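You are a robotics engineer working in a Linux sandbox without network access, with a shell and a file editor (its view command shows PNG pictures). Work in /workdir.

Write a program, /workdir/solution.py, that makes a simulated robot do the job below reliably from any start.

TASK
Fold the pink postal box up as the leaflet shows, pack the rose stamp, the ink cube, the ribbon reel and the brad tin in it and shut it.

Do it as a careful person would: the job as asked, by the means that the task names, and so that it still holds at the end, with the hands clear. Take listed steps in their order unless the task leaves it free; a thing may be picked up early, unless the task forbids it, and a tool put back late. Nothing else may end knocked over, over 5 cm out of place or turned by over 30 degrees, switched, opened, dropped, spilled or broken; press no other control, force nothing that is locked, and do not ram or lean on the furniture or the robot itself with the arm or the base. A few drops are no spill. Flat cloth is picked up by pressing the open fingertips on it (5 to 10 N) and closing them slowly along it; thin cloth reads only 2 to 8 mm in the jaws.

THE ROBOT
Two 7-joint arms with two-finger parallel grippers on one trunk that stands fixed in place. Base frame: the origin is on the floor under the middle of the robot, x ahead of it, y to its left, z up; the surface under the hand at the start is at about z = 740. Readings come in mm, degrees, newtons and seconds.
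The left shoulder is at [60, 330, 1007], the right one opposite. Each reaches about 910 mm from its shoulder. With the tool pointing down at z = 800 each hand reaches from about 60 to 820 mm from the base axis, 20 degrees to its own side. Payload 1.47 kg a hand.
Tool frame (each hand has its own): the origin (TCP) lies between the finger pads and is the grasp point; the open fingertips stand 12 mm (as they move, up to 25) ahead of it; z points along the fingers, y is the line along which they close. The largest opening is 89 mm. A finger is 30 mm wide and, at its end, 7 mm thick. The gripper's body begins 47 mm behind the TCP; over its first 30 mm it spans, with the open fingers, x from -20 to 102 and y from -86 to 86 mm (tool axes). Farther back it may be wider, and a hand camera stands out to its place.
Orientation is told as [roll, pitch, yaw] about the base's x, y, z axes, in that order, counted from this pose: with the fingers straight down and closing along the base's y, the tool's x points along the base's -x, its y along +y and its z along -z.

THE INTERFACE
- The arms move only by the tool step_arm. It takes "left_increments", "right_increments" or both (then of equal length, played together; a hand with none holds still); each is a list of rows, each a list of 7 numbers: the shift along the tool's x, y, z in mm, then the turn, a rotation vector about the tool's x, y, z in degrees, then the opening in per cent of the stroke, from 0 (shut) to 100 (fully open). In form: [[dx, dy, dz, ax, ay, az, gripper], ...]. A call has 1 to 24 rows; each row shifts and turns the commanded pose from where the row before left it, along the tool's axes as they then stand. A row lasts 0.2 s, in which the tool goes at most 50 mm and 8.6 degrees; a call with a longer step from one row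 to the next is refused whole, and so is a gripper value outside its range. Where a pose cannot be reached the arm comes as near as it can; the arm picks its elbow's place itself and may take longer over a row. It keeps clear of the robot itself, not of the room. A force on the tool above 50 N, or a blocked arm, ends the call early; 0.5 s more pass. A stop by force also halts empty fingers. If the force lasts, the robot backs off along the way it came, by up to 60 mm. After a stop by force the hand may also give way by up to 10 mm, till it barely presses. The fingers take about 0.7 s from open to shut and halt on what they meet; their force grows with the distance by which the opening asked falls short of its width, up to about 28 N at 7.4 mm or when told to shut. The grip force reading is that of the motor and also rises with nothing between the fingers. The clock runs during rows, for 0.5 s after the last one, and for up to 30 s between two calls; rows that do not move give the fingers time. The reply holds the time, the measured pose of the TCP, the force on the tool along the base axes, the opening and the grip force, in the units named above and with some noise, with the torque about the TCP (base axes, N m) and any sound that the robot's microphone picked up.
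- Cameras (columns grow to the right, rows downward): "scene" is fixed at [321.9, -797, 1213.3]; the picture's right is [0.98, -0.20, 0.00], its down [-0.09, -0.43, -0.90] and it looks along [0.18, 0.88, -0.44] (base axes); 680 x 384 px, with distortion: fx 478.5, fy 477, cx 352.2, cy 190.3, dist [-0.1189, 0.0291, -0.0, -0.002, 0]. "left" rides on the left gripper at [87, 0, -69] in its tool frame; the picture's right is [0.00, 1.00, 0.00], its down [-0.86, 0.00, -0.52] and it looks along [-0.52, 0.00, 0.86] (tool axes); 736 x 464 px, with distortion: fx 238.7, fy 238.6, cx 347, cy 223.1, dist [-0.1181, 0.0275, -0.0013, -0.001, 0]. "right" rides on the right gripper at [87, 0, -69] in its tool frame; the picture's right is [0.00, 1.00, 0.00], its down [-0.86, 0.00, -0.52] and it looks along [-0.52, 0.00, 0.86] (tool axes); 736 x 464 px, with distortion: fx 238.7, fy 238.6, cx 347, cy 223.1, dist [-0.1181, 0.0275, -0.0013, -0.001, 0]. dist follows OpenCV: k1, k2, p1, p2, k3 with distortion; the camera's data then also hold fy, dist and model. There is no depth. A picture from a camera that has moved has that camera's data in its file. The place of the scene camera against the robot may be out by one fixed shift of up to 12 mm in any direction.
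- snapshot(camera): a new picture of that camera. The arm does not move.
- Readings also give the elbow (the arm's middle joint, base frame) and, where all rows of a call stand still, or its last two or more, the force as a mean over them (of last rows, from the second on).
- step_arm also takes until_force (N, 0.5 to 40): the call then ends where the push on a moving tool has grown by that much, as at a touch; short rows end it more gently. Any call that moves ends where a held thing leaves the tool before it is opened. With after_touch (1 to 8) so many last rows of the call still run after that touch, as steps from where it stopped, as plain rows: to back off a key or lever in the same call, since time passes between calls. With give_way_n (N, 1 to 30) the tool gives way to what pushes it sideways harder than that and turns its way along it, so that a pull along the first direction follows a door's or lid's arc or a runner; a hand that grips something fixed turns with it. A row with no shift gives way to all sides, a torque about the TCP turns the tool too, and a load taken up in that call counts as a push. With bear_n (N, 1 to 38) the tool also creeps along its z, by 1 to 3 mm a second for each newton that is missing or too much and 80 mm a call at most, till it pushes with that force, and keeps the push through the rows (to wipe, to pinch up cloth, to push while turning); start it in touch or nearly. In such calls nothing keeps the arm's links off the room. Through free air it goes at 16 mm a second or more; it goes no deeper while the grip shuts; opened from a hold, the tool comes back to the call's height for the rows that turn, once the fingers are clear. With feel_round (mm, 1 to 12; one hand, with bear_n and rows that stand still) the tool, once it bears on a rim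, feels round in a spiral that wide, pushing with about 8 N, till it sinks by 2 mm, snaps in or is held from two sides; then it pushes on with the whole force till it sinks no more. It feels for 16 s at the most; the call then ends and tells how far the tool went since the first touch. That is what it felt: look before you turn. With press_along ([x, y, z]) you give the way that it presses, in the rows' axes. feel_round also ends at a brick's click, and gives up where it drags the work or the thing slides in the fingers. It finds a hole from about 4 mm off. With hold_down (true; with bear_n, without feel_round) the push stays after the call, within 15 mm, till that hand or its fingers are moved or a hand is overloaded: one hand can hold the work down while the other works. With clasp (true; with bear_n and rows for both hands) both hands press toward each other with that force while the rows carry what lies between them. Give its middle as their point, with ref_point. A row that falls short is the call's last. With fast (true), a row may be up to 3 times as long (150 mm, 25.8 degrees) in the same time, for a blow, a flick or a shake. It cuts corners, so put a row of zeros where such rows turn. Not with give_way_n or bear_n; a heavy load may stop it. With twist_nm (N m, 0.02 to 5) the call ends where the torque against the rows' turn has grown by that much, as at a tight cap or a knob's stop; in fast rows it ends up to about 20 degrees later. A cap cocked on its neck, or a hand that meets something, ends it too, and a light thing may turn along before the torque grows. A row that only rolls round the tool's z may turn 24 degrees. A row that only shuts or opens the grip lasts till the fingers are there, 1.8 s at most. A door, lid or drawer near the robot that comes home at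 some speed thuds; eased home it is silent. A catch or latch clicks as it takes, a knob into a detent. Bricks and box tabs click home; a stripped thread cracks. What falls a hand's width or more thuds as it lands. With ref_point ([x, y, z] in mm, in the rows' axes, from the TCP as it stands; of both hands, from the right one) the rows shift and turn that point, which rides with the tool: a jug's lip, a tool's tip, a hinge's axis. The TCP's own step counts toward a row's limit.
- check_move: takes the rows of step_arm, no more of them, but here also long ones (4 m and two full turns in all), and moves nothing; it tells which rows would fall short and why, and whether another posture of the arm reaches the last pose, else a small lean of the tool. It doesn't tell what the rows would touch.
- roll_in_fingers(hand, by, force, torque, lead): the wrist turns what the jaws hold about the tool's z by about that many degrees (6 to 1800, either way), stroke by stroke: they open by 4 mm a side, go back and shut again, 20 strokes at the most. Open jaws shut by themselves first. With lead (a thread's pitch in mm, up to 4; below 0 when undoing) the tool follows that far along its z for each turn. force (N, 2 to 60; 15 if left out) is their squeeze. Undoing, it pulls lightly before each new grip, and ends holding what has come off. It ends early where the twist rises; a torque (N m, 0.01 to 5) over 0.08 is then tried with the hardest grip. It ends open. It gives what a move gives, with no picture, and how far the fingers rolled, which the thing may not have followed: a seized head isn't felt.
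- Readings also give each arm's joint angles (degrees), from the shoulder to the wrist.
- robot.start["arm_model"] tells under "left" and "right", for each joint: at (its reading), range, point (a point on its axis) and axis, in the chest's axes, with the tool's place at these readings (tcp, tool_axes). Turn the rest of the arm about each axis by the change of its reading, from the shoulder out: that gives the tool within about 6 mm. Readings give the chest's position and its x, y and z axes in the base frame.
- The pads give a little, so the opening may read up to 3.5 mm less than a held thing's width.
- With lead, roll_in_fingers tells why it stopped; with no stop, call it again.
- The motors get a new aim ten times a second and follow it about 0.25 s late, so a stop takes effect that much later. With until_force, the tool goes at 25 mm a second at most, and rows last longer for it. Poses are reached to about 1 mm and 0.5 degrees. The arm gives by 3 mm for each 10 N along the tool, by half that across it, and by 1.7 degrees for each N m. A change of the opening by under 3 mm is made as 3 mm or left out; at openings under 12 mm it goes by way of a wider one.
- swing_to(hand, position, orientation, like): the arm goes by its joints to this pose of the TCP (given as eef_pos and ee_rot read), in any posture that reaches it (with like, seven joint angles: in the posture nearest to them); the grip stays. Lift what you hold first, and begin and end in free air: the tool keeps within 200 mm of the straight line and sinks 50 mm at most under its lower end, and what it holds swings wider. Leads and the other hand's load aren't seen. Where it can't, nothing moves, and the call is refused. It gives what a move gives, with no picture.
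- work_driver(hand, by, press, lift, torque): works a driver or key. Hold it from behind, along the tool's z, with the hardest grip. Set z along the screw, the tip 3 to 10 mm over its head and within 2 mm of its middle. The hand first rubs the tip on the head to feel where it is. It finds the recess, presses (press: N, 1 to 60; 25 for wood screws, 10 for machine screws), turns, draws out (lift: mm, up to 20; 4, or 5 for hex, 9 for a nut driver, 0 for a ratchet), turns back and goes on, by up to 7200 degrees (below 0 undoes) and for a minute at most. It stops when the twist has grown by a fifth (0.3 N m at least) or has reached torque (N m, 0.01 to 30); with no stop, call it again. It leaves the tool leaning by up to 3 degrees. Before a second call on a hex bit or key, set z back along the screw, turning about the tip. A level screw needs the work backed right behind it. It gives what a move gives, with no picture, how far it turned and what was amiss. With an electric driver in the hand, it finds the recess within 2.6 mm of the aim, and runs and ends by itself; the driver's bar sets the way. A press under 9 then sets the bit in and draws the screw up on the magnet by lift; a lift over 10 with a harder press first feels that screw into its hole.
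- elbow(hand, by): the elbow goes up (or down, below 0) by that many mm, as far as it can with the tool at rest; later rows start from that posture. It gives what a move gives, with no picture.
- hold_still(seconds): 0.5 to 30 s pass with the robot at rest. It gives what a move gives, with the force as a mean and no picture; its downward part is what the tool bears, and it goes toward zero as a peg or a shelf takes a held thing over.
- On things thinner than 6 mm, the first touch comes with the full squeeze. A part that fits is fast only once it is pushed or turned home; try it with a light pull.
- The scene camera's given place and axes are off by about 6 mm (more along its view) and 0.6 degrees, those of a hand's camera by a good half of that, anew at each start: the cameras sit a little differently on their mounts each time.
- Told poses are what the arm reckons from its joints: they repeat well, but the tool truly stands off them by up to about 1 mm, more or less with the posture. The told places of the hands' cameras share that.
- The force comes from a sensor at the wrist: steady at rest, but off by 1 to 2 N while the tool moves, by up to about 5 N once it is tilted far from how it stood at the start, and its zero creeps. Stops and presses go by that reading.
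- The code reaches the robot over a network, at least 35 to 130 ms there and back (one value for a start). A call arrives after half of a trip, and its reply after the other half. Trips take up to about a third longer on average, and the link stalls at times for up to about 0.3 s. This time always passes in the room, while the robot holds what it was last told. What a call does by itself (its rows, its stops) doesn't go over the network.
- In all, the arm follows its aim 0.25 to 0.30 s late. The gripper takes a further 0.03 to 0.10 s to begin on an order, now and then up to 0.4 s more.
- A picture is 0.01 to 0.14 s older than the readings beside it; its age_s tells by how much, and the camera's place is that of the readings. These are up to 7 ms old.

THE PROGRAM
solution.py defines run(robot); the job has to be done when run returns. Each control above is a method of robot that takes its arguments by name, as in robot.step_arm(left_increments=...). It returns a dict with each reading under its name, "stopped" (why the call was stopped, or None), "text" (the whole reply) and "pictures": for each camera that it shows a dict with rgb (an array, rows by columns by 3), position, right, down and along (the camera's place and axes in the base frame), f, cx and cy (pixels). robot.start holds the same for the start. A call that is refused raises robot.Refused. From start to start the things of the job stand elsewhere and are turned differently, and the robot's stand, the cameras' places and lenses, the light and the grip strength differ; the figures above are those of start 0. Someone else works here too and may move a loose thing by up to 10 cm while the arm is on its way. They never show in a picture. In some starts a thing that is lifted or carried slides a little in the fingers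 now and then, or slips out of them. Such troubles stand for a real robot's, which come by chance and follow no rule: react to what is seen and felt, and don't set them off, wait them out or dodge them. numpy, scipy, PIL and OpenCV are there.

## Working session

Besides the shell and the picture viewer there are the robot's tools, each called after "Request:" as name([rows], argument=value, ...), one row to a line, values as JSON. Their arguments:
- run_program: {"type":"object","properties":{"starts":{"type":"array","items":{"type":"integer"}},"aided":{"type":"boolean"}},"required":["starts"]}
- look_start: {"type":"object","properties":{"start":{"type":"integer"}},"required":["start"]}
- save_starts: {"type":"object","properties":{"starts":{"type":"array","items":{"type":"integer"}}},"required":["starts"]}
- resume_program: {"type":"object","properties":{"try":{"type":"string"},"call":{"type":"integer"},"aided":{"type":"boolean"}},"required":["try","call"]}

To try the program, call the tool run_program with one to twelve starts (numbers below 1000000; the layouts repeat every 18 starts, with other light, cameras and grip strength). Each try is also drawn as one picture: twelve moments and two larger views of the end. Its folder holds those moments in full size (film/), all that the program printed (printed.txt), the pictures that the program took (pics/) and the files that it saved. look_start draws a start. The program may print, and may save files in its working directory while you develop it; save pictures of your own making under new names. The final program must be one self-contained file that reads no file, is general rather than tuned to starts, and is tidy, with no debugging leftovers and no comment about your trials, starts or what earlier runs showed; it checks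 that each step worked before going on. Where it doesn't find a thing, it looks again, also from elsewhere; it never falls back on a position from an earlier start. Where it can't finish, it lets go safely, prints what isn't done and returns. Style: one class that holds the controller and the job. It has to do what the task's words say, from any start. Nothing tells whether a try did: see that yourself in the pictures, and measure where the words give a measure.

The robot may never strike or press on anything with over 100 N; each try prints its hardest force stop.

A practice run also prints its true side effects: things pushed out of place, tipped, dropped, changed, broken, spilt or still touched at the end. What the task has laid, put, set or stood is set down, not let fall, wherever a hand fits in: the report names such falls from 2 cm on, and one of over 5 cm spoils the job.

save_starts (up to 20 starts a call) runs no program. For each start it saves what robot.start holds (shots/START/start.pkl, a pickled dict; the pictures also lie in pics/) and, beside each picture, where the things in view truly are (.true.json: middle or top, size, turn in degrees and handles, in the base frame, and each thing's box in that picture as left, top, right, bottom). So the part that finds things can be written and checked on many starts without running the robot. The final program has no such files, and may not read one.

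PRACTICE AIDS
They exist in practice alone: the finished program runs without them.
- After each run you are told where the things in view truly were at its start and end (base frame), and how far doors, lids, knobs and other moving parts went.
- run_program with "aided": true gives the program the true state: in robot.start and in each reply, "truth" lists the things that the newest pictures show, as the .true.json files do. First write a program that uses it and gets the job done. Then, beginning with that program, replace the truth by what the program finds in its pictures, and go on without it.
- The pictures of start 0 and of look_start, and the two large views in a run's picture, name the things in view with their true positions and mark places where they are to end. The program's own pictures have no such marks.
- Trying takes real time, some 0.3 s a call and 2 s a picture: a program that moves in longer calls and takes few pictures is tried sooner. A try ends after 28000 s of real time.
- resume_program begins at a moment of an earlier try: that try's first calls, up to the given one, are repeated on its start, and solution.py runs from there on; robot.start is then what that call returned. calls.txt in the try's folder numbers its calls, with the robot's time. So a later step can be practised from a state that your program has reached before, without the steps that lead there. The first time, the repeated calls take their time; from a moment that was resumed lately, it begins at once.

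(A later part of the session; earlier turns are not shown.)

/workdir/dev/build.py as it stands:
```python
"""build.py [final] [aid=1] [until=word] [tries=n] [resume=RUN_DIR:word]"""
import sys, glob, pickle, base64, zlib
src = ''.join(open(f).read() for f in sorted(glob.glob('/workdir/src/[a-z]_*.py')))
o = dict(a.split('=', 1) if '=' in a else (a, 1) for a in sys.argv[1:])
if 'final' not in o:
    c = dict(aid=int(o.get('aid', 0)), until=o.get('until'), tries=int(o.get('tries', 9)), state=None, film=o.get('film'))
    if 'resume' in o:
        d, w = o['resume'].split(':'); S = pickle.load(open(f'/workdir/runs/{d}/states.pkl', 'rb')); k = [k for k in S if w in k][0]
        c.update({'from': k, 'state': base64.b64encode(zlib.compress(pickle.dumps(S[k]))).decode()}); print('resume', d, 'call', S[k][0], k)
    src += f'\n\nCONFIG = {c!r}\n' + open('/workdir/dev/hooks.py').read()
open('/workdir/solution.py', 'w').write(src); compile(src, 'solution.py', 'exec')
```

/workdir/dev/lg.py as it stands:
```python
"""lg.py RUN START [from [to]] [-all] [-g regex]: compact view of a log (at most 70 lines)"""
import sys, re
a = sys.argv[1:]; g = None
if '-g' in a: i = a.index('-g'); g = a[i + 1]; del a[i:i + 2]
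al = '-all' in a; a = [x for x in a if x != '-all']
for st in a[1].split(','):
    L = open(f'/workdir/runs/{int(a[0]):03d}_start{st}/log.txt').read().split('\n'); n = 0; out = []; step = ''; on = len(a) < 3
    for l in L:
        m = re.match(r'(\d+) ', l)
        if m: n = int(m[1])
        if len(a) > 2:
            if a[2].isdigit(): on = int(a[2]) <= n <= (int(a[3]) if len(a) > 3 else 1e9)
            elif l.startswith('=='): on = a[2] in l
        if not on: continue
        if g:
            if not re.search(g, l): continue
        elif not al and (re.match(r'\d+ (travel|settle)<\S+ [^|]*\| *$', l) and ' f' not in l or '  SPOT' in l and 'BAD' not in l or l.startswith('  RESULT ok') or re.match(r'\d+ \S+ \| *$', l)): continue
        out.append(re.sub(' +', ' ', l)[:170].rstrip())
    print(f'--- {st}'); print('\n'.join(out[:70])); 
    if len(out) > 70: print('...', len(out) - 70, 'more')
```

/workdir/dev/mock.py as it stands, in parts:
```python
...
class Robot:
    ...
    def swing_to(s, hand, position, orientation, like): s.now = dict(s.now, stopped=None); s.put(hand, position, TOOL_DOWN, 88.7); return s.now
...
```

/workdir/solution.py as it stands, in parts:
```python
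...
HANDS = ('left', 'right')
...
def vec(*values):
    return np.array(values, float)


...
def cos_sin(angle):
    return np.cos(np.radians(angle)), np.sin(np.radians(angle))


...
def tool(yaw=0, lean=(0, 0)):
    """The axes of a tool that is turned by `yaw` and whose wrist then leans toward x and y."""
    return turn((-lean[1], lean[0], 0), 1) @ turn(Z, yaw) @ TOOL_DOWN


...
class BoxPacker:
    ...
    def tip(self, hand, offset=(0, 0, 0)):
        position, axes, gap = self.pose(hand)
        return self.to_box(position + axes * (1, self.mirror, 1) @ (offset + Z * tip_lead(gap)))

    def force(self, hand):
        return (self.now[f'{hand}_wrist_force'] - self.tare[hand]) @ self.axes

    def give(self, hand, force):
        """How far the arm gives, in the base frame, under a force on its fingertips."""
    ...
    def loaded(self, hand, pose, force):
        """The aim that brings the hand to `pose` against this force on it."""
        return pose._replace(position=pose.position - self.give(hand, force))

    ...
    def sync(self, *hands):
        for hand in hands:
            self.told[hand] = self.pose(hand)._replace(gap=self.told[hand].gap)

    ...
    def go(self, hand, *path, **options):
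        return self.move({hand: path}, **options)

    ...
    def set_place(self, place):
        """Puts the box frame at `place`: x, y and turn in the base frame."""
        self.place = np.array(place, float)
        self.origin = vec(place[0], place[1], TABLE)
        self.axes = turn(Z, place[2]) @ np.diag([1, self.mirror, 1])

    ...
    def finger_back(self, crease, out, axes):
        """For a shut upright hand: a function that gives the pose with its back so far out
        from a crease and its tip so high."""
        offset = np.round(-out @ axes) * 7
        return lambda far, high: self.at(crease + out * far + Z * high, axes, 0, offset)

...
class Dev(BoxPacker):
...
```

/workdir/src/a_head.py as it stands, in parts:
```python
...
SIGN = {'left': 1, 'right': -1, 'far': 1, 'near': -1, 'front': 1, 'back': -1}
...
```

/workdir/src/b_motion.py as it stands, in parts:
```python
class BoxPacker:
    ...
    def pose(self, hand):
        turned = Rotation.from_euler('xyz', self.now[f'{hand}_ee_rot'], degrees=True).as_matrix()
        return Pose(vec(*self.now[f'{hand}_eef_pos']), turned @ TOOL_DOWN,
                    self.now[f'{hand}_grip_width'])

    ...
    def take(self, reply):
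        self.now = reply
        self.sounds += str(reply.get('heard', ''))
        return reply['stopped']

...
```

View /workdir/runs/064_start16/film.png

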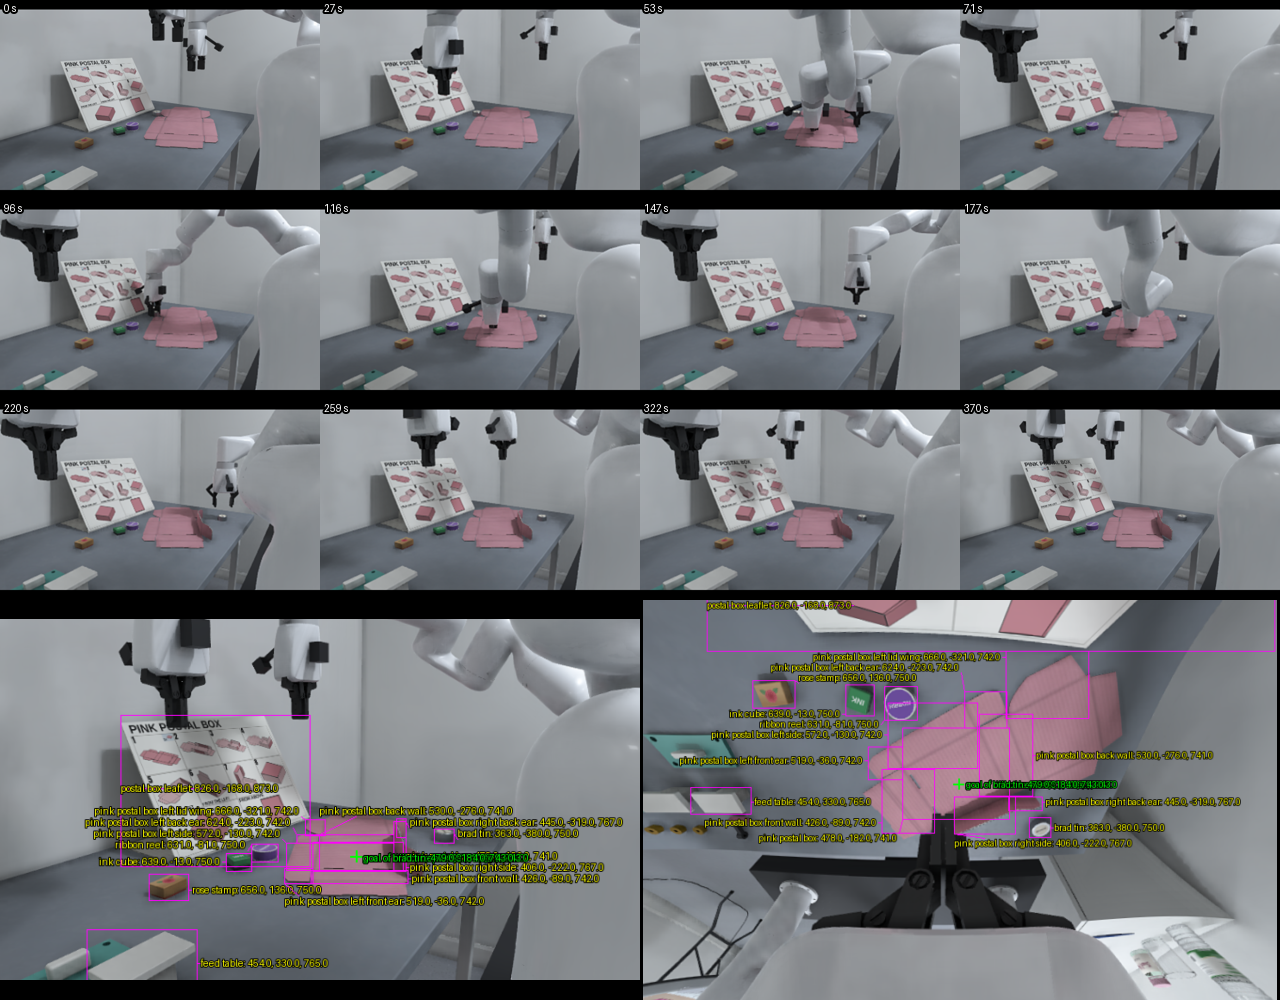

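```bash
cd /workdir; for s in 064_start{16,1,4,6,7,10,11,13} 062_start{2,3,9,17}; do echo -n "$s: "; grep -A1 "lift_edge:10\(50\|2[0-9]\) " runs/$s/log.txt | grep -B1 fold_side | grep -v "^--" | sed 's/STOP in row \([0-9]*\).*/STOP\1/; s/lift_edge:[0-9]*//; s/fold_side:[0-9]*/=>/' | cut -c1-100 | tr '\n' ' '; echo; done; python3 dev/lg.py 64 16 95 150 -g "lift_edge:10(49|50)|fold_side|LOOK"
```

```text
064_start16: 46  F30.3,26.7,4.2 f1,0,31 K-147.8,-35.3,6.7 | N11   47 => F32.9,27.4,5.4 f0,0,2 K-140.2,-49.6,-0.1 f-1,-1,3 | N13 @471,-189,26,0  STOP6 104  F29.7,29.7,4.1 f1,-0,32 g2 K-147.1,-35.3,7.5 | N14   105 => F31.8,30.9,5.5 f-1,1,3 g1 K-141.2,-48.9,0.5 | N16 @476,-187,28,1  STOP5 145  F28.9,27.1,4.1 f1,0,31 K-147.3,-34.6,6.8 | N15   146 => F32.3,28.5,4.3 f3,1,31 K-119.7,-48.6,30.6 f-5,-1,-1 | N54 @479,-184,29,0   
064_start1: 47  F29.7,25.6,4.0 f-1,-0,32 K-147.8,-35.8,6.8 | N11   48 => F31.9,26.2,3.9 f2,-1,31 K-121.9,-49.7,31.4 f-9,-4,4 | N52 @446,17,3,0   90  F-31.3,26.3,3.8 f1,-1,29 K147.8,-35.0,6.9 | F11   91 => F-32.8,26.3,4.0 f-2,0,31 K122.3,-49.1,32.2 f7,-1,1 | F40 @442,17,2,0   
064_start4: 46  F-147.3,35.1,6.5 K31.7,-26.0,3.8 f1,0,30 | N12   47 => F-121.1,48.0,30.6 f-7,1,2 K34.6,-27.2,3.9 f4,-1,30 | N51 @449,158,-30,0   118  F-31.7,25.0,3.7 f-1,-0,31 K148.3,-35.1,6.5 | F10   119 => K123.3,-49.0,32.2 f6,-1,1 | F53   
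064_start6: 46  F-147.1,34.2,7.1 K30.4,-28.1,5.0 f0,1,31 | N12   47 => F-121.3,48.5,31.5 f-7,1,3 K33.6,-29.4,5.1 f4,1,29 | N51 @563,59,-15,0   98  F-33.0,24.9,3.8 f-1,0,32 K147.3,-34.8,7.2 | F11   99 => F-34.9,24.5,3.5 f-4,1,33 K123.5,-50.2,32.8 f8,-2,4 | F51 @440,2,-2,0   
064_start7: 45  F30.1,25.3,4.5 f0,-0,32 K-147.5,-33.8,6.7 | N11   46 => F32.9,26.2,4.4 f4,-1,30 K-123.3,-49.5,31.1 f-10,-4,5 | N48 @459,-62,-6,0   114  F-30.6,26.4,4.3 f-1,1,31 K147.9,-35.4,7.0 | F10   115 => F-31.7,26.1,4.4 f-2,-0,30 K123.3,-49.2,32.1 f7,-1,2 | F52 @422,-2,2,0   
064_start10: 47  F-146.7,34.8,7.5 K31.7,-26.5,4.1 f0,-0,31 | N10   48 => F-121.4,48.9,32.4 f-9,5,6 K34.0,-27.5,4.0 f4,0,29 | N50 @389,-9,-20,0   99  F-33.4,25.2,3.7 f-1,1,31 K148.0,-35.2,6.5 | F11   100 => F-34.5,25.2,3.8 f-3,2,33 K123.2,-50.1,32.6 f7,-3,3 | F52 @412,0,-1,0   
064_start11: 46  F-146.8,35.2,7.5 K30.1,-26.5,4.6 f1,-0,31 | N11   47 => F-121.0,49.4,30.7 f-7,3,3 K33.1,-27.6,4.4 f3,-0,30 | N51 @499,109,-21,0   117  F-31.4,24.2,3.6 f-2,1,32 K147.0,-34.5,7.2 | F10   118 => K122.1,-48.7,32.8 f7,-1,2 | F39 @421,-2,-1,0   
064_start13: 47  F-147.5,35.0,7.5 K30.9,-26.8,4.6 f2,1,29 | N11   48 => F-122.6,49.5,31.9 f-9,4,5 K33.0,-27.7,4.4 f4,0,29 | N49 @381,14,-17,0   130  F-32.1,25.5,4.0 f-1,1,33 K147.6,-35.1,7.7 | F11   131 => F-32.8,25.6,4.2 f-4,1,34 K123.3,-50.3,33.2 f7,-2,3 | F53 @412,19,-1,0   
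062_start2: 
062_start3: 
062_start9: 
062_start17: 
--- 16
103 lift_edge:1049 K-127.4,-35.8,27.5 f-4,2,-3 | N39
104 lift_edge:1050 F29.7,29.7,4.1 f1,-0,32 g2 K-147.1,-35.3,7.5 | N14
105 fold_side:1081 F31.8,30.9,5.5 f-1,1,3 g1 K-141.2,-48.9,0.5 | N16 @476,-187,28,1 STOP in row 5 (left hand): the force on the tool passed its limit at 50 N (th
 LOOK 119 cover 0.83 cpu 2.2 err [-0.6 0.6 -0.2] N16(-0)
 LOOK 125 cover 0.98 cpu 0.1 err [-1. 1.5 -0.2]
130 travel<fold_side:1075 K-145.6,-34.6,74.7 |
131 travel<fold_side:1075 |
 LOOK 133 cover 0.94 cpu 0.4 err [ 0.2 -0.2 -0.2] N15(-0)
144 lift_edge:1049 K-128.0,-35.8,26.7 f-3,1,-3 | N38
145 lift_edge:1050 F28.9,27.1,4.1 f1,0,31 K-147.3,-34.6,6.8 | N15
146 fold_side:1081 F32.3,28.5,4.3 f3,1,31 K-119.7,-48.6,30.6 f-5,-1,-1 | N54 @479,-184,29,0
147 fold_side:1086 K-52.2,-48.2,20.1 f-8,-1,22 | N145 Nbe-21 Nfe-21
148 wait<fold_side:1087 K-49.7,-48.1,15.7 f-0,1,11 | N155 Nbe-59 Nfe-59
149 fold_side:1088 K-112.0,-47.5,74.7 | N89 Nbe-28 Nfe-28
 LOOK 151 cover 0.93 cpu 0.9 err [ 0.9 -0.5 0.2] N89(+0) Nbe-30(-1) Nfe-24(+5)
```

```bash
cd /workdir; awk '($1>=44 && $1<=47)||($1>=103&&$1<=105)||($1>=145&&$1<=146)' runs/064_start16/joints.txt; python3 dev/lg.py 64 16 84 105 -all | head -24; python3 dev/lg.py 64 11 279 345 -g "STOP|SNAG|SPOT|carry|set_down|BACK"
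```

```text
44 54 lift_edge:1047 [32, 41, 25, 107, 85, -5, -17] [87, -22, -86, 160, -47, 32, -70]
45 56 lift_edge:1049 [32, 41, 25, 106, 85, -5, -16] [79, -28, -76, 158, -45, 40, -71]
46 57 lift_edge:1050 [33, 40, 24, 107, 84, -4, -15] [77, -25, -78, 162, -49, 33, -69]
47 59 fold_side:1081 [32, 40, 24, 107, 84, -4, -15] [84, -23, -86, 160, -48, 32, -71]
103 137 lift_edge:1049 [23, 43, 35, 112, 64, -12, 1] [86, -40, -84, 155, -58, 49, -64]
104 138 lift_edge:1050 [22, 43, 36, 112, 64, -12, 1] [84, -40, -86, 158, -63, 45, -63]
105 140 fold_side:1081 [21, 43, 37, 112, 63, -13, 1] [88, -39, -91, 156, -63, 45, -64]
145 196 lift_edge:1050 [24, 42, 29, 118, 29, -14, 38] [87, -66, -89, 155, -78, 69, -57]
146 198 fold_side:1081 [24, 41, 29, 118, 29, -14, 38] [91, -66, -86, 149, -74, 72, -59]
--- 16
85 hold_floor:985 F30.2,24.5,14.5 |
86 hold_floor:987 F30.3,24.5,6.5 | STOP touch
87 hold_floor:989 F30.1,26.2,4.2 f1,-4,20 g1 |
88 hold_floor:989 F30.1,26.4,4.1 f1,-5,30 g2 |
89 travel<fold_side:1075 K-145.3,-34.5,74.6 |
90 travel<fold_side:1075 |
 LOOK 92 cover 0.94 cpu 0.4 err [ 0.2 0.4 -0.4] N13(-0)
93 lift_edge:1035 F29.6,29.5,4.1 f1,-5,30 g2 K-143.1,-34.9,27.1 |
94 lower<lift_edge:1036 K-142.9,-34.9,3.6 | N10
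95 settle<lift_edge:1037 |
96 lift_edge:1039 K-143.2,-35.8,-0.1 | N6
97 lift_edge:1039 K-142.5,-35.5,-0.4 f0,-0,2 |
98 lift_edge:1047 F29.6,29.7,4.1 f1,-2,30 g2 K-141.1,-34.7,-0.6 f-2,0,4 |
99 lift_edge:1047 F29.5,29.6,4.0 f-0,0,31 g2 K-139.3,-35.1,0.2 |
100 lift_edge:1047 F29.6,29.7,4.1 f1,-1,30 g2 K-139.2,-35.2,0.3 f-5,-0,1 |
101 lift_edge:1047 F29.5,29.6,4.1 f2,1,32 g2 K-139.1,-35.3,-0.1 f-9,1,2 |
102 lift_edge:1047 F29.6,29.6,4.0 f3,-0,30 g2 K-139.0,-35.7,-0.1 f-12,-1,3 |
103 lift_edge:1049 K-127.4,-35.8,27.5 f-4,2,-3 | N39
104 lift_edge:1050 F29.7,29.7,4.1 f1,-0,32 g2 K-147.1,-35.3,7.5 | N14
105 fold_side:1081 F31.8,30.9,5.5 f-1,1,3 g1 K-141.2,-48.9,0.5 | N16 @476,-187,28,1 STOP in row 5 (left hand): the force on the tool passed its limit at 50 N (th
 SNAG stopped in row 5 (left hand): the force on the tool passed its limit at 50 N (the readings are from after the stop); the commanded pose is now the measured one
 BACKOFF
--- 11
 SPOT 287 rose stamp [694. 225. 67.5] [694.0, 225.0, 750.0] 69.0 tilt 0
288 travel<carry:909 F281.2,231.8,63.3 g56 |
289 travel<carry:909 |
290 carry:910 F281.6,231.3,33.2 g56 |
291 lower<carry:911 F281.5,230.9,6.8 g56 |
292 grip<carry:912 F281.5,231.0,4.0 g36 |
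293 carry:917 F281.9,230.9,33.9 g36 |
294 travel<set_down:928 F-33.1,-34.7,72.9 g26 | STOP in row 12 (left hand): the held thing left the tool; the commanded pose
 SNAG stopped in row 12 (left hand): the held thing left the tool; the commanded pose is now the measured one
 BACKOFF
 SPOT 309 rose stamp [388. -33. 90.] [378.0, -34.0, 753.0] 88.0 tilt 0 BAD
 SPOT 309 ink cube [ 637. -153. 72.] [637.0, -152.0, 750.0] -111.0 tilt 0
 SPOT 309 ribbon reel [658. -81. 0.] [656.0, -81.0, 750.0] -6.0 tilt 0
 SPOT 309 brad tin [ 580. -294. 0.] [582.0, -296.0, 750.0] -64.0 tilt 0
 SPOT 314 ink cube [ 635.5 -151.5 72. ] [637.0, -152.0, 750.0] -111.0 tilt 0
315 travel<carry:909 K231.2,-148.1,63.5 g55 |
316 travel<carry:909 |
317 carry:910 K231.4,-147.6,34.4 g55 |
318 lower<carry:911 K230.9,-147.2,9.0 g55 |
319 grip<carry:912 K231.6,-147.3,6.5 g35 |
320 carry:917 K231.5,-148.6,35.8 g35 |
321 travel<carry:919 K232.6,-137.7,74.0 g25 | STOP in row 2 (right hand): the held thing left the tool; the commanded pose
 SNAG stopped in row 2 (right hand): the held thing left the tool; the commanded pose is now the measured one
 BACKOFF
 SPOT 336 ink cube [ 640. -153. 72.] [640.0, -153.0, 750.0] -108.0 tilt 0
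 SPOT 336 ribbon reel [655. -81. 0.] [656.0, -81.0, 750.0] -6.0 tilt 0
 SPOT 336 brad tin [ 580. -297. 0.] [582.0, -296.0, 750.0] -64.0 tilt 0
 SPOT 341 ink cube [ 640. -153. 72.] [640.0, -153.0, 750.0] -108.0 tilt 0
342 travel<carry:909 |
343 travel<carry:909 |
344 carry:910 K236.1,-149.6,35.4 g55 |
345 lower<carry:911 K236.0,-149.4,9.3 g55 |
```

```bash
cd /workdir; sed -i "s|^open('/workdir/solution.py', 'w')|if 'extra' in o: src += open(o['extra']).read()\nopen('/workdir/solution.py', 'w')|" dev/build.py; cat > /tmp/x.py <<'EOF'
def work(s):
    s.sync(*HANDS); s.set_place((466.3, -192.2, 23.2)); hand = s.back_hand; out = -X; axes = tool(-90); low = .3
    s.told[hand] = s.told[hand]._replace(gap=0)
    s.tare[hand] = vec(*s.now[f'{hand}_wrist_force'])
    finger = s.finger_back(81.5 * out - 48 * Y, out, axes)
    def on_wall(angle):
        c, sn = cos_sin(angle)
        return s.loaded(hand, finger(51 * c + 1.5 * sn - np.interp(angle, [30, 60], [2, 0]), max(low, 51 * sn - 9)), out * np.interp(angle, [30, 50, 90], [9, 5, 4]))
    C = np.array([s.give(s.front_hand, e) @ s.axes for e in np.eye(3)]); print('K of F', np.linalg.inv(C))
    for p in [finger(57, 7), finger(56, low + .5), finger(51, low + .5), *map(on_wall, (12, 15, 19, 22, 26, 30, 34, 42, 52))]:
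        try: s.go(hand, p)
        except RuntimeError as e: print(e); break
        T = s.robot.fresh; print(s.tip(s.front_hand), s.force(s.front_hand), s.tip(hand), s.force(hand), T.get('right side', {}).get('now'), T.get('box', {}).get('centre'), T.get('box', {}).get('yaw'))
Dev.work = work
EOF
python3 dev/build.py resume=064_start16:near extra=/tmp/x.py
```

```text
resume 064_start16 call 18 fold the near side wall
```

Request:
resume_program(try="064_start16", call=46, aided=true)

```text
start 16: the program ran to its end; ended at 67 s after 12 calls; force stops 0; side effects: kit box is still touched; kit box right side is still touched; picture: runs/065_start16/film.png
truly, at the start (base frame, mm): pink postal box middle [466.0, -192.0, 741.0], turned -157.0 degrees; rose stamp middle [656.0, 136.0, 750.0], turned 93.0 degrees; pink postal box inside top [467.0, -194.0, 743.0], turned -157.0 degrees; ink cube middle [639.0, -13.0, 750.0], turned 67.0 degrees; ribbon reel middle [631.0, -81.0, 750.0], turned -80.0 degrees; brad tin middle [651.0, -287.0, 750.0], turned -55.0 degrees; pink postal box back wall middle [509.0, -291.0, 741.0], turned to -0.0 degrees (shut 90.0, open 0.0); pink postal box right back ear middle [410.0, -333.0, 741.0], turned to 0.0 degrees (shut 90.0, open 0.0); pink postal box right side middle [368.0, -235.0, 741.0], turned to -0.0 degrees (shut 90.0, open 0.0); pink postal box lid middle [549.0, -384.0, 741.0], turned to 0.0 degrees (shut 90.0, open 0.0); pink postal box right lid wing middle [462.0, -426.0, 741.0], turned to 0.0 degrees (shut 90.0, open 0.0); pink postal box left back ear middle [607.0, -248.0, 741.0], turned to 0.0 degrees (shut 90.0, open 0.0); pink postal box left side middle [564.0, -150.0, 741.0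], turned to -0.0 degrees (shut 90.0, open 0.0); pink postal box front wall middle [423.0, -94.0, 741.0], turned to -0.0 degrees (shut 90.0, open 0.0); pink postal box right front ear middle [325.0, -136.0, 741.0], turned to -0.0 degrees (shut 90.0, open 0.0); pink postal box left lid wing middle [639.0, -349.0, 741.0], turned to 0.0 degrees (shut 90.0, open 0.0)
truly, at the end (base frame, mm): pink postal box middle [470.0, -189.0, 741.0], turned -155.0 degrees; rose stamp middle [656.0, 136.0, 750.0], turned 93.0 degrees; pink postal box inside top [471.0, -191.0, 743.0], turned -155.0 degrees; ink cube middle [639.0, -13.0, 750.0], turned 67.0 degrees; ribbon reel middle [631.0, -81.0, 750.0], turned -80.0 degrees; brad tin middle [656.0, -280.0, 750.0], turned -54.0 degrees; pink postal box right side middle [382.0, -230.0, 762.0], turned to 52.1 degrees (shut 90.0, open 0.0); pink postal box front wall middle [425.0, -92.0, 742.0], turned to 0.1 degrees (shut 90.0, open 0.0); pink postal box right back ear middle [427.0, -327.0, 762.0], turned to 0.0 degrees (shut 90.0, open 0.0); pink postal box left side middle [568.0, -144.0, 742.0], turned to 0.1 degrees (shut 90.0, open 0.0); pink postal box wall top middle [413.0, -66.0, 742.0], turned to -0.0 degrees (shut 90.0, open 0.0); pink postal box left front ear middle [522.0, -47.0, 742.0], turned to 0.1 degrees (shut 90.0, open 0.0); pink postal box inner wall middle [401.0, -40.0, 742.0], turned to -0.0 degrees (shut 90.0, open 0.0); pink postal box right front ear middle [337.0, -133.0, 762.0], turned to 0.0 degrees (shut 90.0, open 0.0); pink postal box back wall middle [516.0, -287.0, 741.0], turned to 0.0 degrees (shut 90.0, open 0.0); pink postal box left back ear middle [612.0, -241.0, 742.0], turned to 0.2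 degrees (shut 90.0, open 0.0)
truly, parts that move: pink postal box back wall turns from 90 (shut) to 0 (open) degrees: -0 at the start, -0 to 0.1 on the way, 0 at the end; pink postal box right back ear turns from 90 (shut) to 0 (open) degrees: 0 at the start, 0 to 0 on the way, 0 at the end; pink postal box right side turns from 90 (shut) to 0 (open) degrees: -0 at the start, -0 to 52.1 on the way, 52.1 at the end; pink postal box lid turns from 90 (shut) to 0 (open) degrees: 0 at the start, 0 to 0 on the way, 0 at the end; pink postal box right lid wing turns from 90 (shut) to 0 (open) degrees: 0 at the start, 0 to 0 on the way, 0 at the end; pink postal box left back ear turns from 90 (shut) to 0 (open) degrees: 0 at the start, 0 to 0.2 on the way, 0.2 at the end; pink postal box left side turns from 90 (shut) to 0 (open) degrees: -0 at the start, -0 to 0.1 on the way, 0.1 at the end; pink postal box front wall turns from 90 (shut) to 0 (open) degrees: -0 at the start, -0 to 0.1 on the way, 0.1 at the end
K of F [[ 1.2 -0.8 -0.6]
 [-0.8  3.7  2. ]
 [-0.6  2.   2.5]]
[30.5 27.2  4.2] [-0.3  0.2 31. ] [-146.   -47.9    7. ] [-0.1  0.1 -0.6] 11.1 [467.0, -192.0, 741.0] -156.0
[30.4 27.3  4.2] [-0.3 -0.4 30.4] [-145.   -47.9    0.9] [ 0.1  0.3 -0.6] 11.1 [467.0, -192.0, 741.0] -156.0
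[30.5 27.4  4.2] [ 0.   0.  30.4] [-143.5  -48.     0.1] [-7.6 -1.8  1.5] 10.9 [467.0, -192.0, 741.0] -156.0
[33.1 28.4  4.4] [ 2.2 -0.2 29.9] [-138.9  -49.1    0.9] [-13.6  -3.6   1.4] 11.9 [470.0, -190.0, 741.0] -155.0
[33.2 28.5  4.4] [ 2.5  0.3 30.3] [-138.4  -49.1    3.7] [-14.5  -5.2   2.4] 15.0 [470.0, -190.0, 741.0] -155.0
[33.4 28.6  4.4] [ 2.9  0.1 29.9] [-137.   -49.1    7.3] [-13.1  -4.3   2.4] 19.5 [470.0, -190.0, 741.0] -155.0
[33.5 28.7  4.4] [ 2.9  0.5 30.2] [-136.2  -49.     9.7] [-13.8  -4.4   2.3] 22.3 [470.0, -189.0, 741.0] -155.0
[33.5 28.7  4.4] [ 2.5  0.3 30.3] [-134.6  -49.1   13.4] [-13.3  -4.    2.7] 26.8 [470.0, -189.0, 741.0] -155.0
[33.6 28.7  4.4] [ 2.5  0.5 30.4] [-133.2  -49.    16. ] [-12.9  -3.8   2.5] 30.1 [470.0, -189.0, 741.0] -155.0
[33.6 28.7  4.4] [ 2.9  0.2 30. ] [-131.1  -48.9   19.5] [-12.1  -4.7   2.3] 34.7 [470.0, -189.0, 741.0] -155.0
[33.6 28.7  4.4] [ 2.9  0.4 30. ] [-126.6  -49.1   25.3] [-7.9 -2.5  1.5] 43.1 [470.0, -189.0, 741.0] -155.0
[33.6 28.7  4.4] [ 2.7  0.5 30.5] [-120.7  -48.3   31.1] [-4.7 -2.6 -0.7] 52.1 [470.0, -189.0, 741.0] -155.0
end 30 calls 67 s N52
```

```bash
cd /workdir; cat > /tmp/x.py <<'EOF'
def work(s):
    def show(tag, h): print(tag, h[0], np.round(s.now[f'{h}_joint angles']).astype(int), np.round(s.now[f'{h}_elbow']).astype(int), round(s.now['t']))
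    def swing(h, like, p=(380, 400, 1030), yaw=180):
        try: s.take(s.robot.swing_to(hand=h, position=[p[0], p[1] * SIGN[h], p[2]], orientation=[0, 0, yaw], like=list(like))); s.sync(h); show(f'to {like[:3]}', h)
        except s.robot.Refused as e: print('refused', like[:3], str(e)[:150])
    for h in HANDS:
        show('start', h); good = (30, -20, -20, 125, -10, 75, 35)
        swing(h, good)
        for bad in ((-116, 93, 94, 124, -36, 84, 10), (170, -60, -120, 110, -60, 90, 30), (150, 13, -136, 115, 10, 74, 0)):
            swing(h, bad); swing(h, good)
        swing(h, (-116, 93, 94, 124, -36, 84, 10))
        s.take(s.robot.elbow(hand=h, by=400)); show('elbow', h); print(s.pose(h).position, [l for l in s.now['text'].split('\n') if 'elbow' in l and '_elbow' not in l])
        swing(h, good)
Dev.work = work
EOF
python3 dev/build.py extra=/tmp/x.py
```

```text
(no output)
```

Request:
run_program(starts=[10])

```text
start 10: the program ran to its end; ended at 69 s after 20 calls; force stops 0; side effects: none; picture: runs/066_start10/film.png
truly, at the start (base frame, mm): pink postal box middle [385.0, -8.0, 741.0], turned 162.0 degrees; rose stamp middle [630.0, 85.0, 750.0], turned 173.0 degrees; pink postal box inside top [385.0, -9.0, 743.0], turned 162.0 degrees; ink cube middle [618.0, 10.0, 750.0], turned 97.0 degrees; ribbon reel middle [620.0, -51.0, 750.0], turned -3.0 degrees; brad tin middle [607.0, -281.0, 750.0], turned -19.0 degrees; pink postal box wall top middle [428.0, 122.0, 741.0], turned to -0.0 degrees (shut 90.0, open 0.0); pink postal box front wall middle [419.0, 94.0, 741.0], turned to -0.0 degrees (shut 90.0, open 0.0); pink postal box inner wall middle [437.0, 149.0, 741.0], turned to -0.0 degrees (shut 90.0, open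 0.0); pink postal box left front ear middle [521.0, 61.0, 741.0], turned to -0.0 degrees (shut 90.0, open 0.0); pink postal box left lid wing middle [411.0, -240.0, 741.0], turned to 0.0 degrees (shut 90.0, open 0.0); pink postal box right front ear middle [317.0, 128.0, 741.0], turned to -0.0 degrees (shut 90.0, open 0.0); pink postal box left side middle [487.0, -41.0, 741.0], turned to -0.0 degrees (shut 90.0, open 0.0); pink postal box left back ear middle [454.0, -142.0, 741.0], turned to 0.0 degrees (shut 90.0, open 0.0); pink postal box right side middle [284.0, 26.0, 741.0], turned to -0.0 degrees (shut 90.0, open 0.0); pink postal box back wall middle [352.0, -109.0, 741.0], turned to -0.0 degrees (shut 90.0, open 0.0)
truly, at the end (base frame, mm): pink postal box middle [385.0, -8.0, 741.0], turned 162.0 degrees; rose stamp middle [630.0, 85.0, 750.0], turned 173.0 degrees; pink postal box inside top [385.0, -9.0, 743.0], turned 162.0 degrees; ink cube middle [618.0, 10.0, 750.0], turned 97.0 degrees; ribbon reel middle [620.0, -51.0, 750.0], turned -3.0 degrees; brad tin middle [607.0, -281.0, 750.0], turned -19.0 degrees; feed table middle [454.0, 430.0, 765.0], turned -90.0 degrees; crank middle [349.0, 465.0, 750.0], turned 0.0 degrees; feed table middle [454.0, 560.0, 765.0], turned -90.0 degrees; pink postal box lid flap middle [289.0, -299.0, 741.0], turned to 0.0 degrees (shut 90.0, open 0.0); pink postal box left lid wing middle [411.0, -240.0, 741.0], turned to 0.0 degrees (shut 90.0, open 0.0); bridge plate middle [554.0, 460.0, 755.0], turned -90.0 degrees; thumb nut middle [339.0, 600.0, 747.0], turned -90.0 degrees; pink postal box lid middle [320.0, -206.0, 741.0], turned to -0.0 degrees (shut 90.0, open 0.0); thumb nut middle [339.0, 660.0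, 747.0], turned -90.0 degrees; pink postal box inner wall middle [437.0, 149.0, 741.0], turned to -0.0 degrees (shut 90.0, open 0.0)
truly, parts that move: pink postal box wall top turns from 90 (shut) to 0 (open) degrees: -0 at the start, -0 to -0 on the way, -0 at the end; pink postal box front wall turns from 90 (shut) to 0 (open) degrees: -0 at the start, -0 to -0 on the way, -0 at the end; pink postal box inner wall turns from 90 (shut) to 0 (open) degrees: -0 at the start, -0 to -0 on the way, -0 at the end; pink postal box left front ear turns from 90 (shut) to 0 (open) degrees: -0 at the start, -0 to -0 on the way, -0 at the end; pink postal box left lid wing turns from 90 (shut) to 0 (open) degrees: 0 at the start, 0 to 0 on the way, 0 at the end; pink postal box right front ear turns from 90 (shut) to 0 (open) degrees: -0 at the start, -0 to -0 on the way, -0 at the end; pink postal box left side turns from 90 (shut) to 0 (open) degrees: -0 at the start, -0 to -0 on the way, -0 at the end; pink postal box left back ear turns from 90 (shut) to 0 (open) degrees: 0 at the start, 0 to 0 on the way, 0 at the end
start l [  28   -6    2  109    0   76 -150] [  80  317 1304] 0
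to (30, -20, -20) l [ 31 -37 -34 133 -20  80   8] [ -47  429 1267] 4
to (-116, 93, 94) l [-115   60  131  131  -41   96   30] [  -3  562 1183] 8
to (30, -20, -20) l [ 32 -37 -34 133 -20  80   8] [ -45  429 1267] 12
to (170, -60, -120) l [ 87 -82 -47 127 -55 117  46] [  85  617 1082] 14
to (30, -20, -20) l [ 32 -37 -34 133 -20  80   8] [ -46  429 1267] 16
to (150, 13, -136) l [ 132   34 -152  134   15   78  -28] [  -7  221 1276] 21
to (30, -20, -20) l [ 32 -37 -34 133 -20  80   8] [ -46  429 1267] 24
to (-116, 93, 94) l [-115   60  131  130  -41   96   30] [  -2  561 1184] 29
elbow l [-165   32  159  134  -12   77   -1] [ -46  377 1281] 30
[ 380.1  399.7 1029.9] []
to (30, -20, -20) l [ 31 -37 -33 133 -20  80   8] [ -46  428 1267] 35
start r [ 113  -40  -88   98  -40   85 -151] [ 180 -483 1232] 35
to (30, -20, -20) r [ 32 -38 -34 134 -20  80   8] [ -47 -432 1266] 39
to (-116, 93, 94) r [-115   60  130  130  -41   96   30] [  -2 -561 1184] 44
to (30, -20, -20) r [ 31 -37 -33 133 -20  80   8] [ -45 -428 1268] 48
to (170, -60, -120) r [ 87 -82 -47 127 -55 117  46] [  85 -617 1082] 50
to (30, -20, -20) r [ 31 -37 -34 133 -20  80   7] [ -46 -429 1267] 52
to (150, 13, -136) r [ 133   34 -153  134   15   78  -28] [  -9 -221 1275] 55
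to (30, -20, -20) r [ 31 -37 -33 133 -20  79   7] [ -46 -429 1267] 58
to (-116, 93, 94) r [-114   60  130  130  -41   96   30] [   0 -562 1184] 63
elbow r [-166   32  159  134  -11   77   -2] [ -46 -375 1281] 64
[ 379.7 -400.1 1029.5] []
to (30, -20, -20) r [ 31 -37 -33 134 -20  79   7] [ -46 -428 1267] 69
end 20 calls 69 s
```

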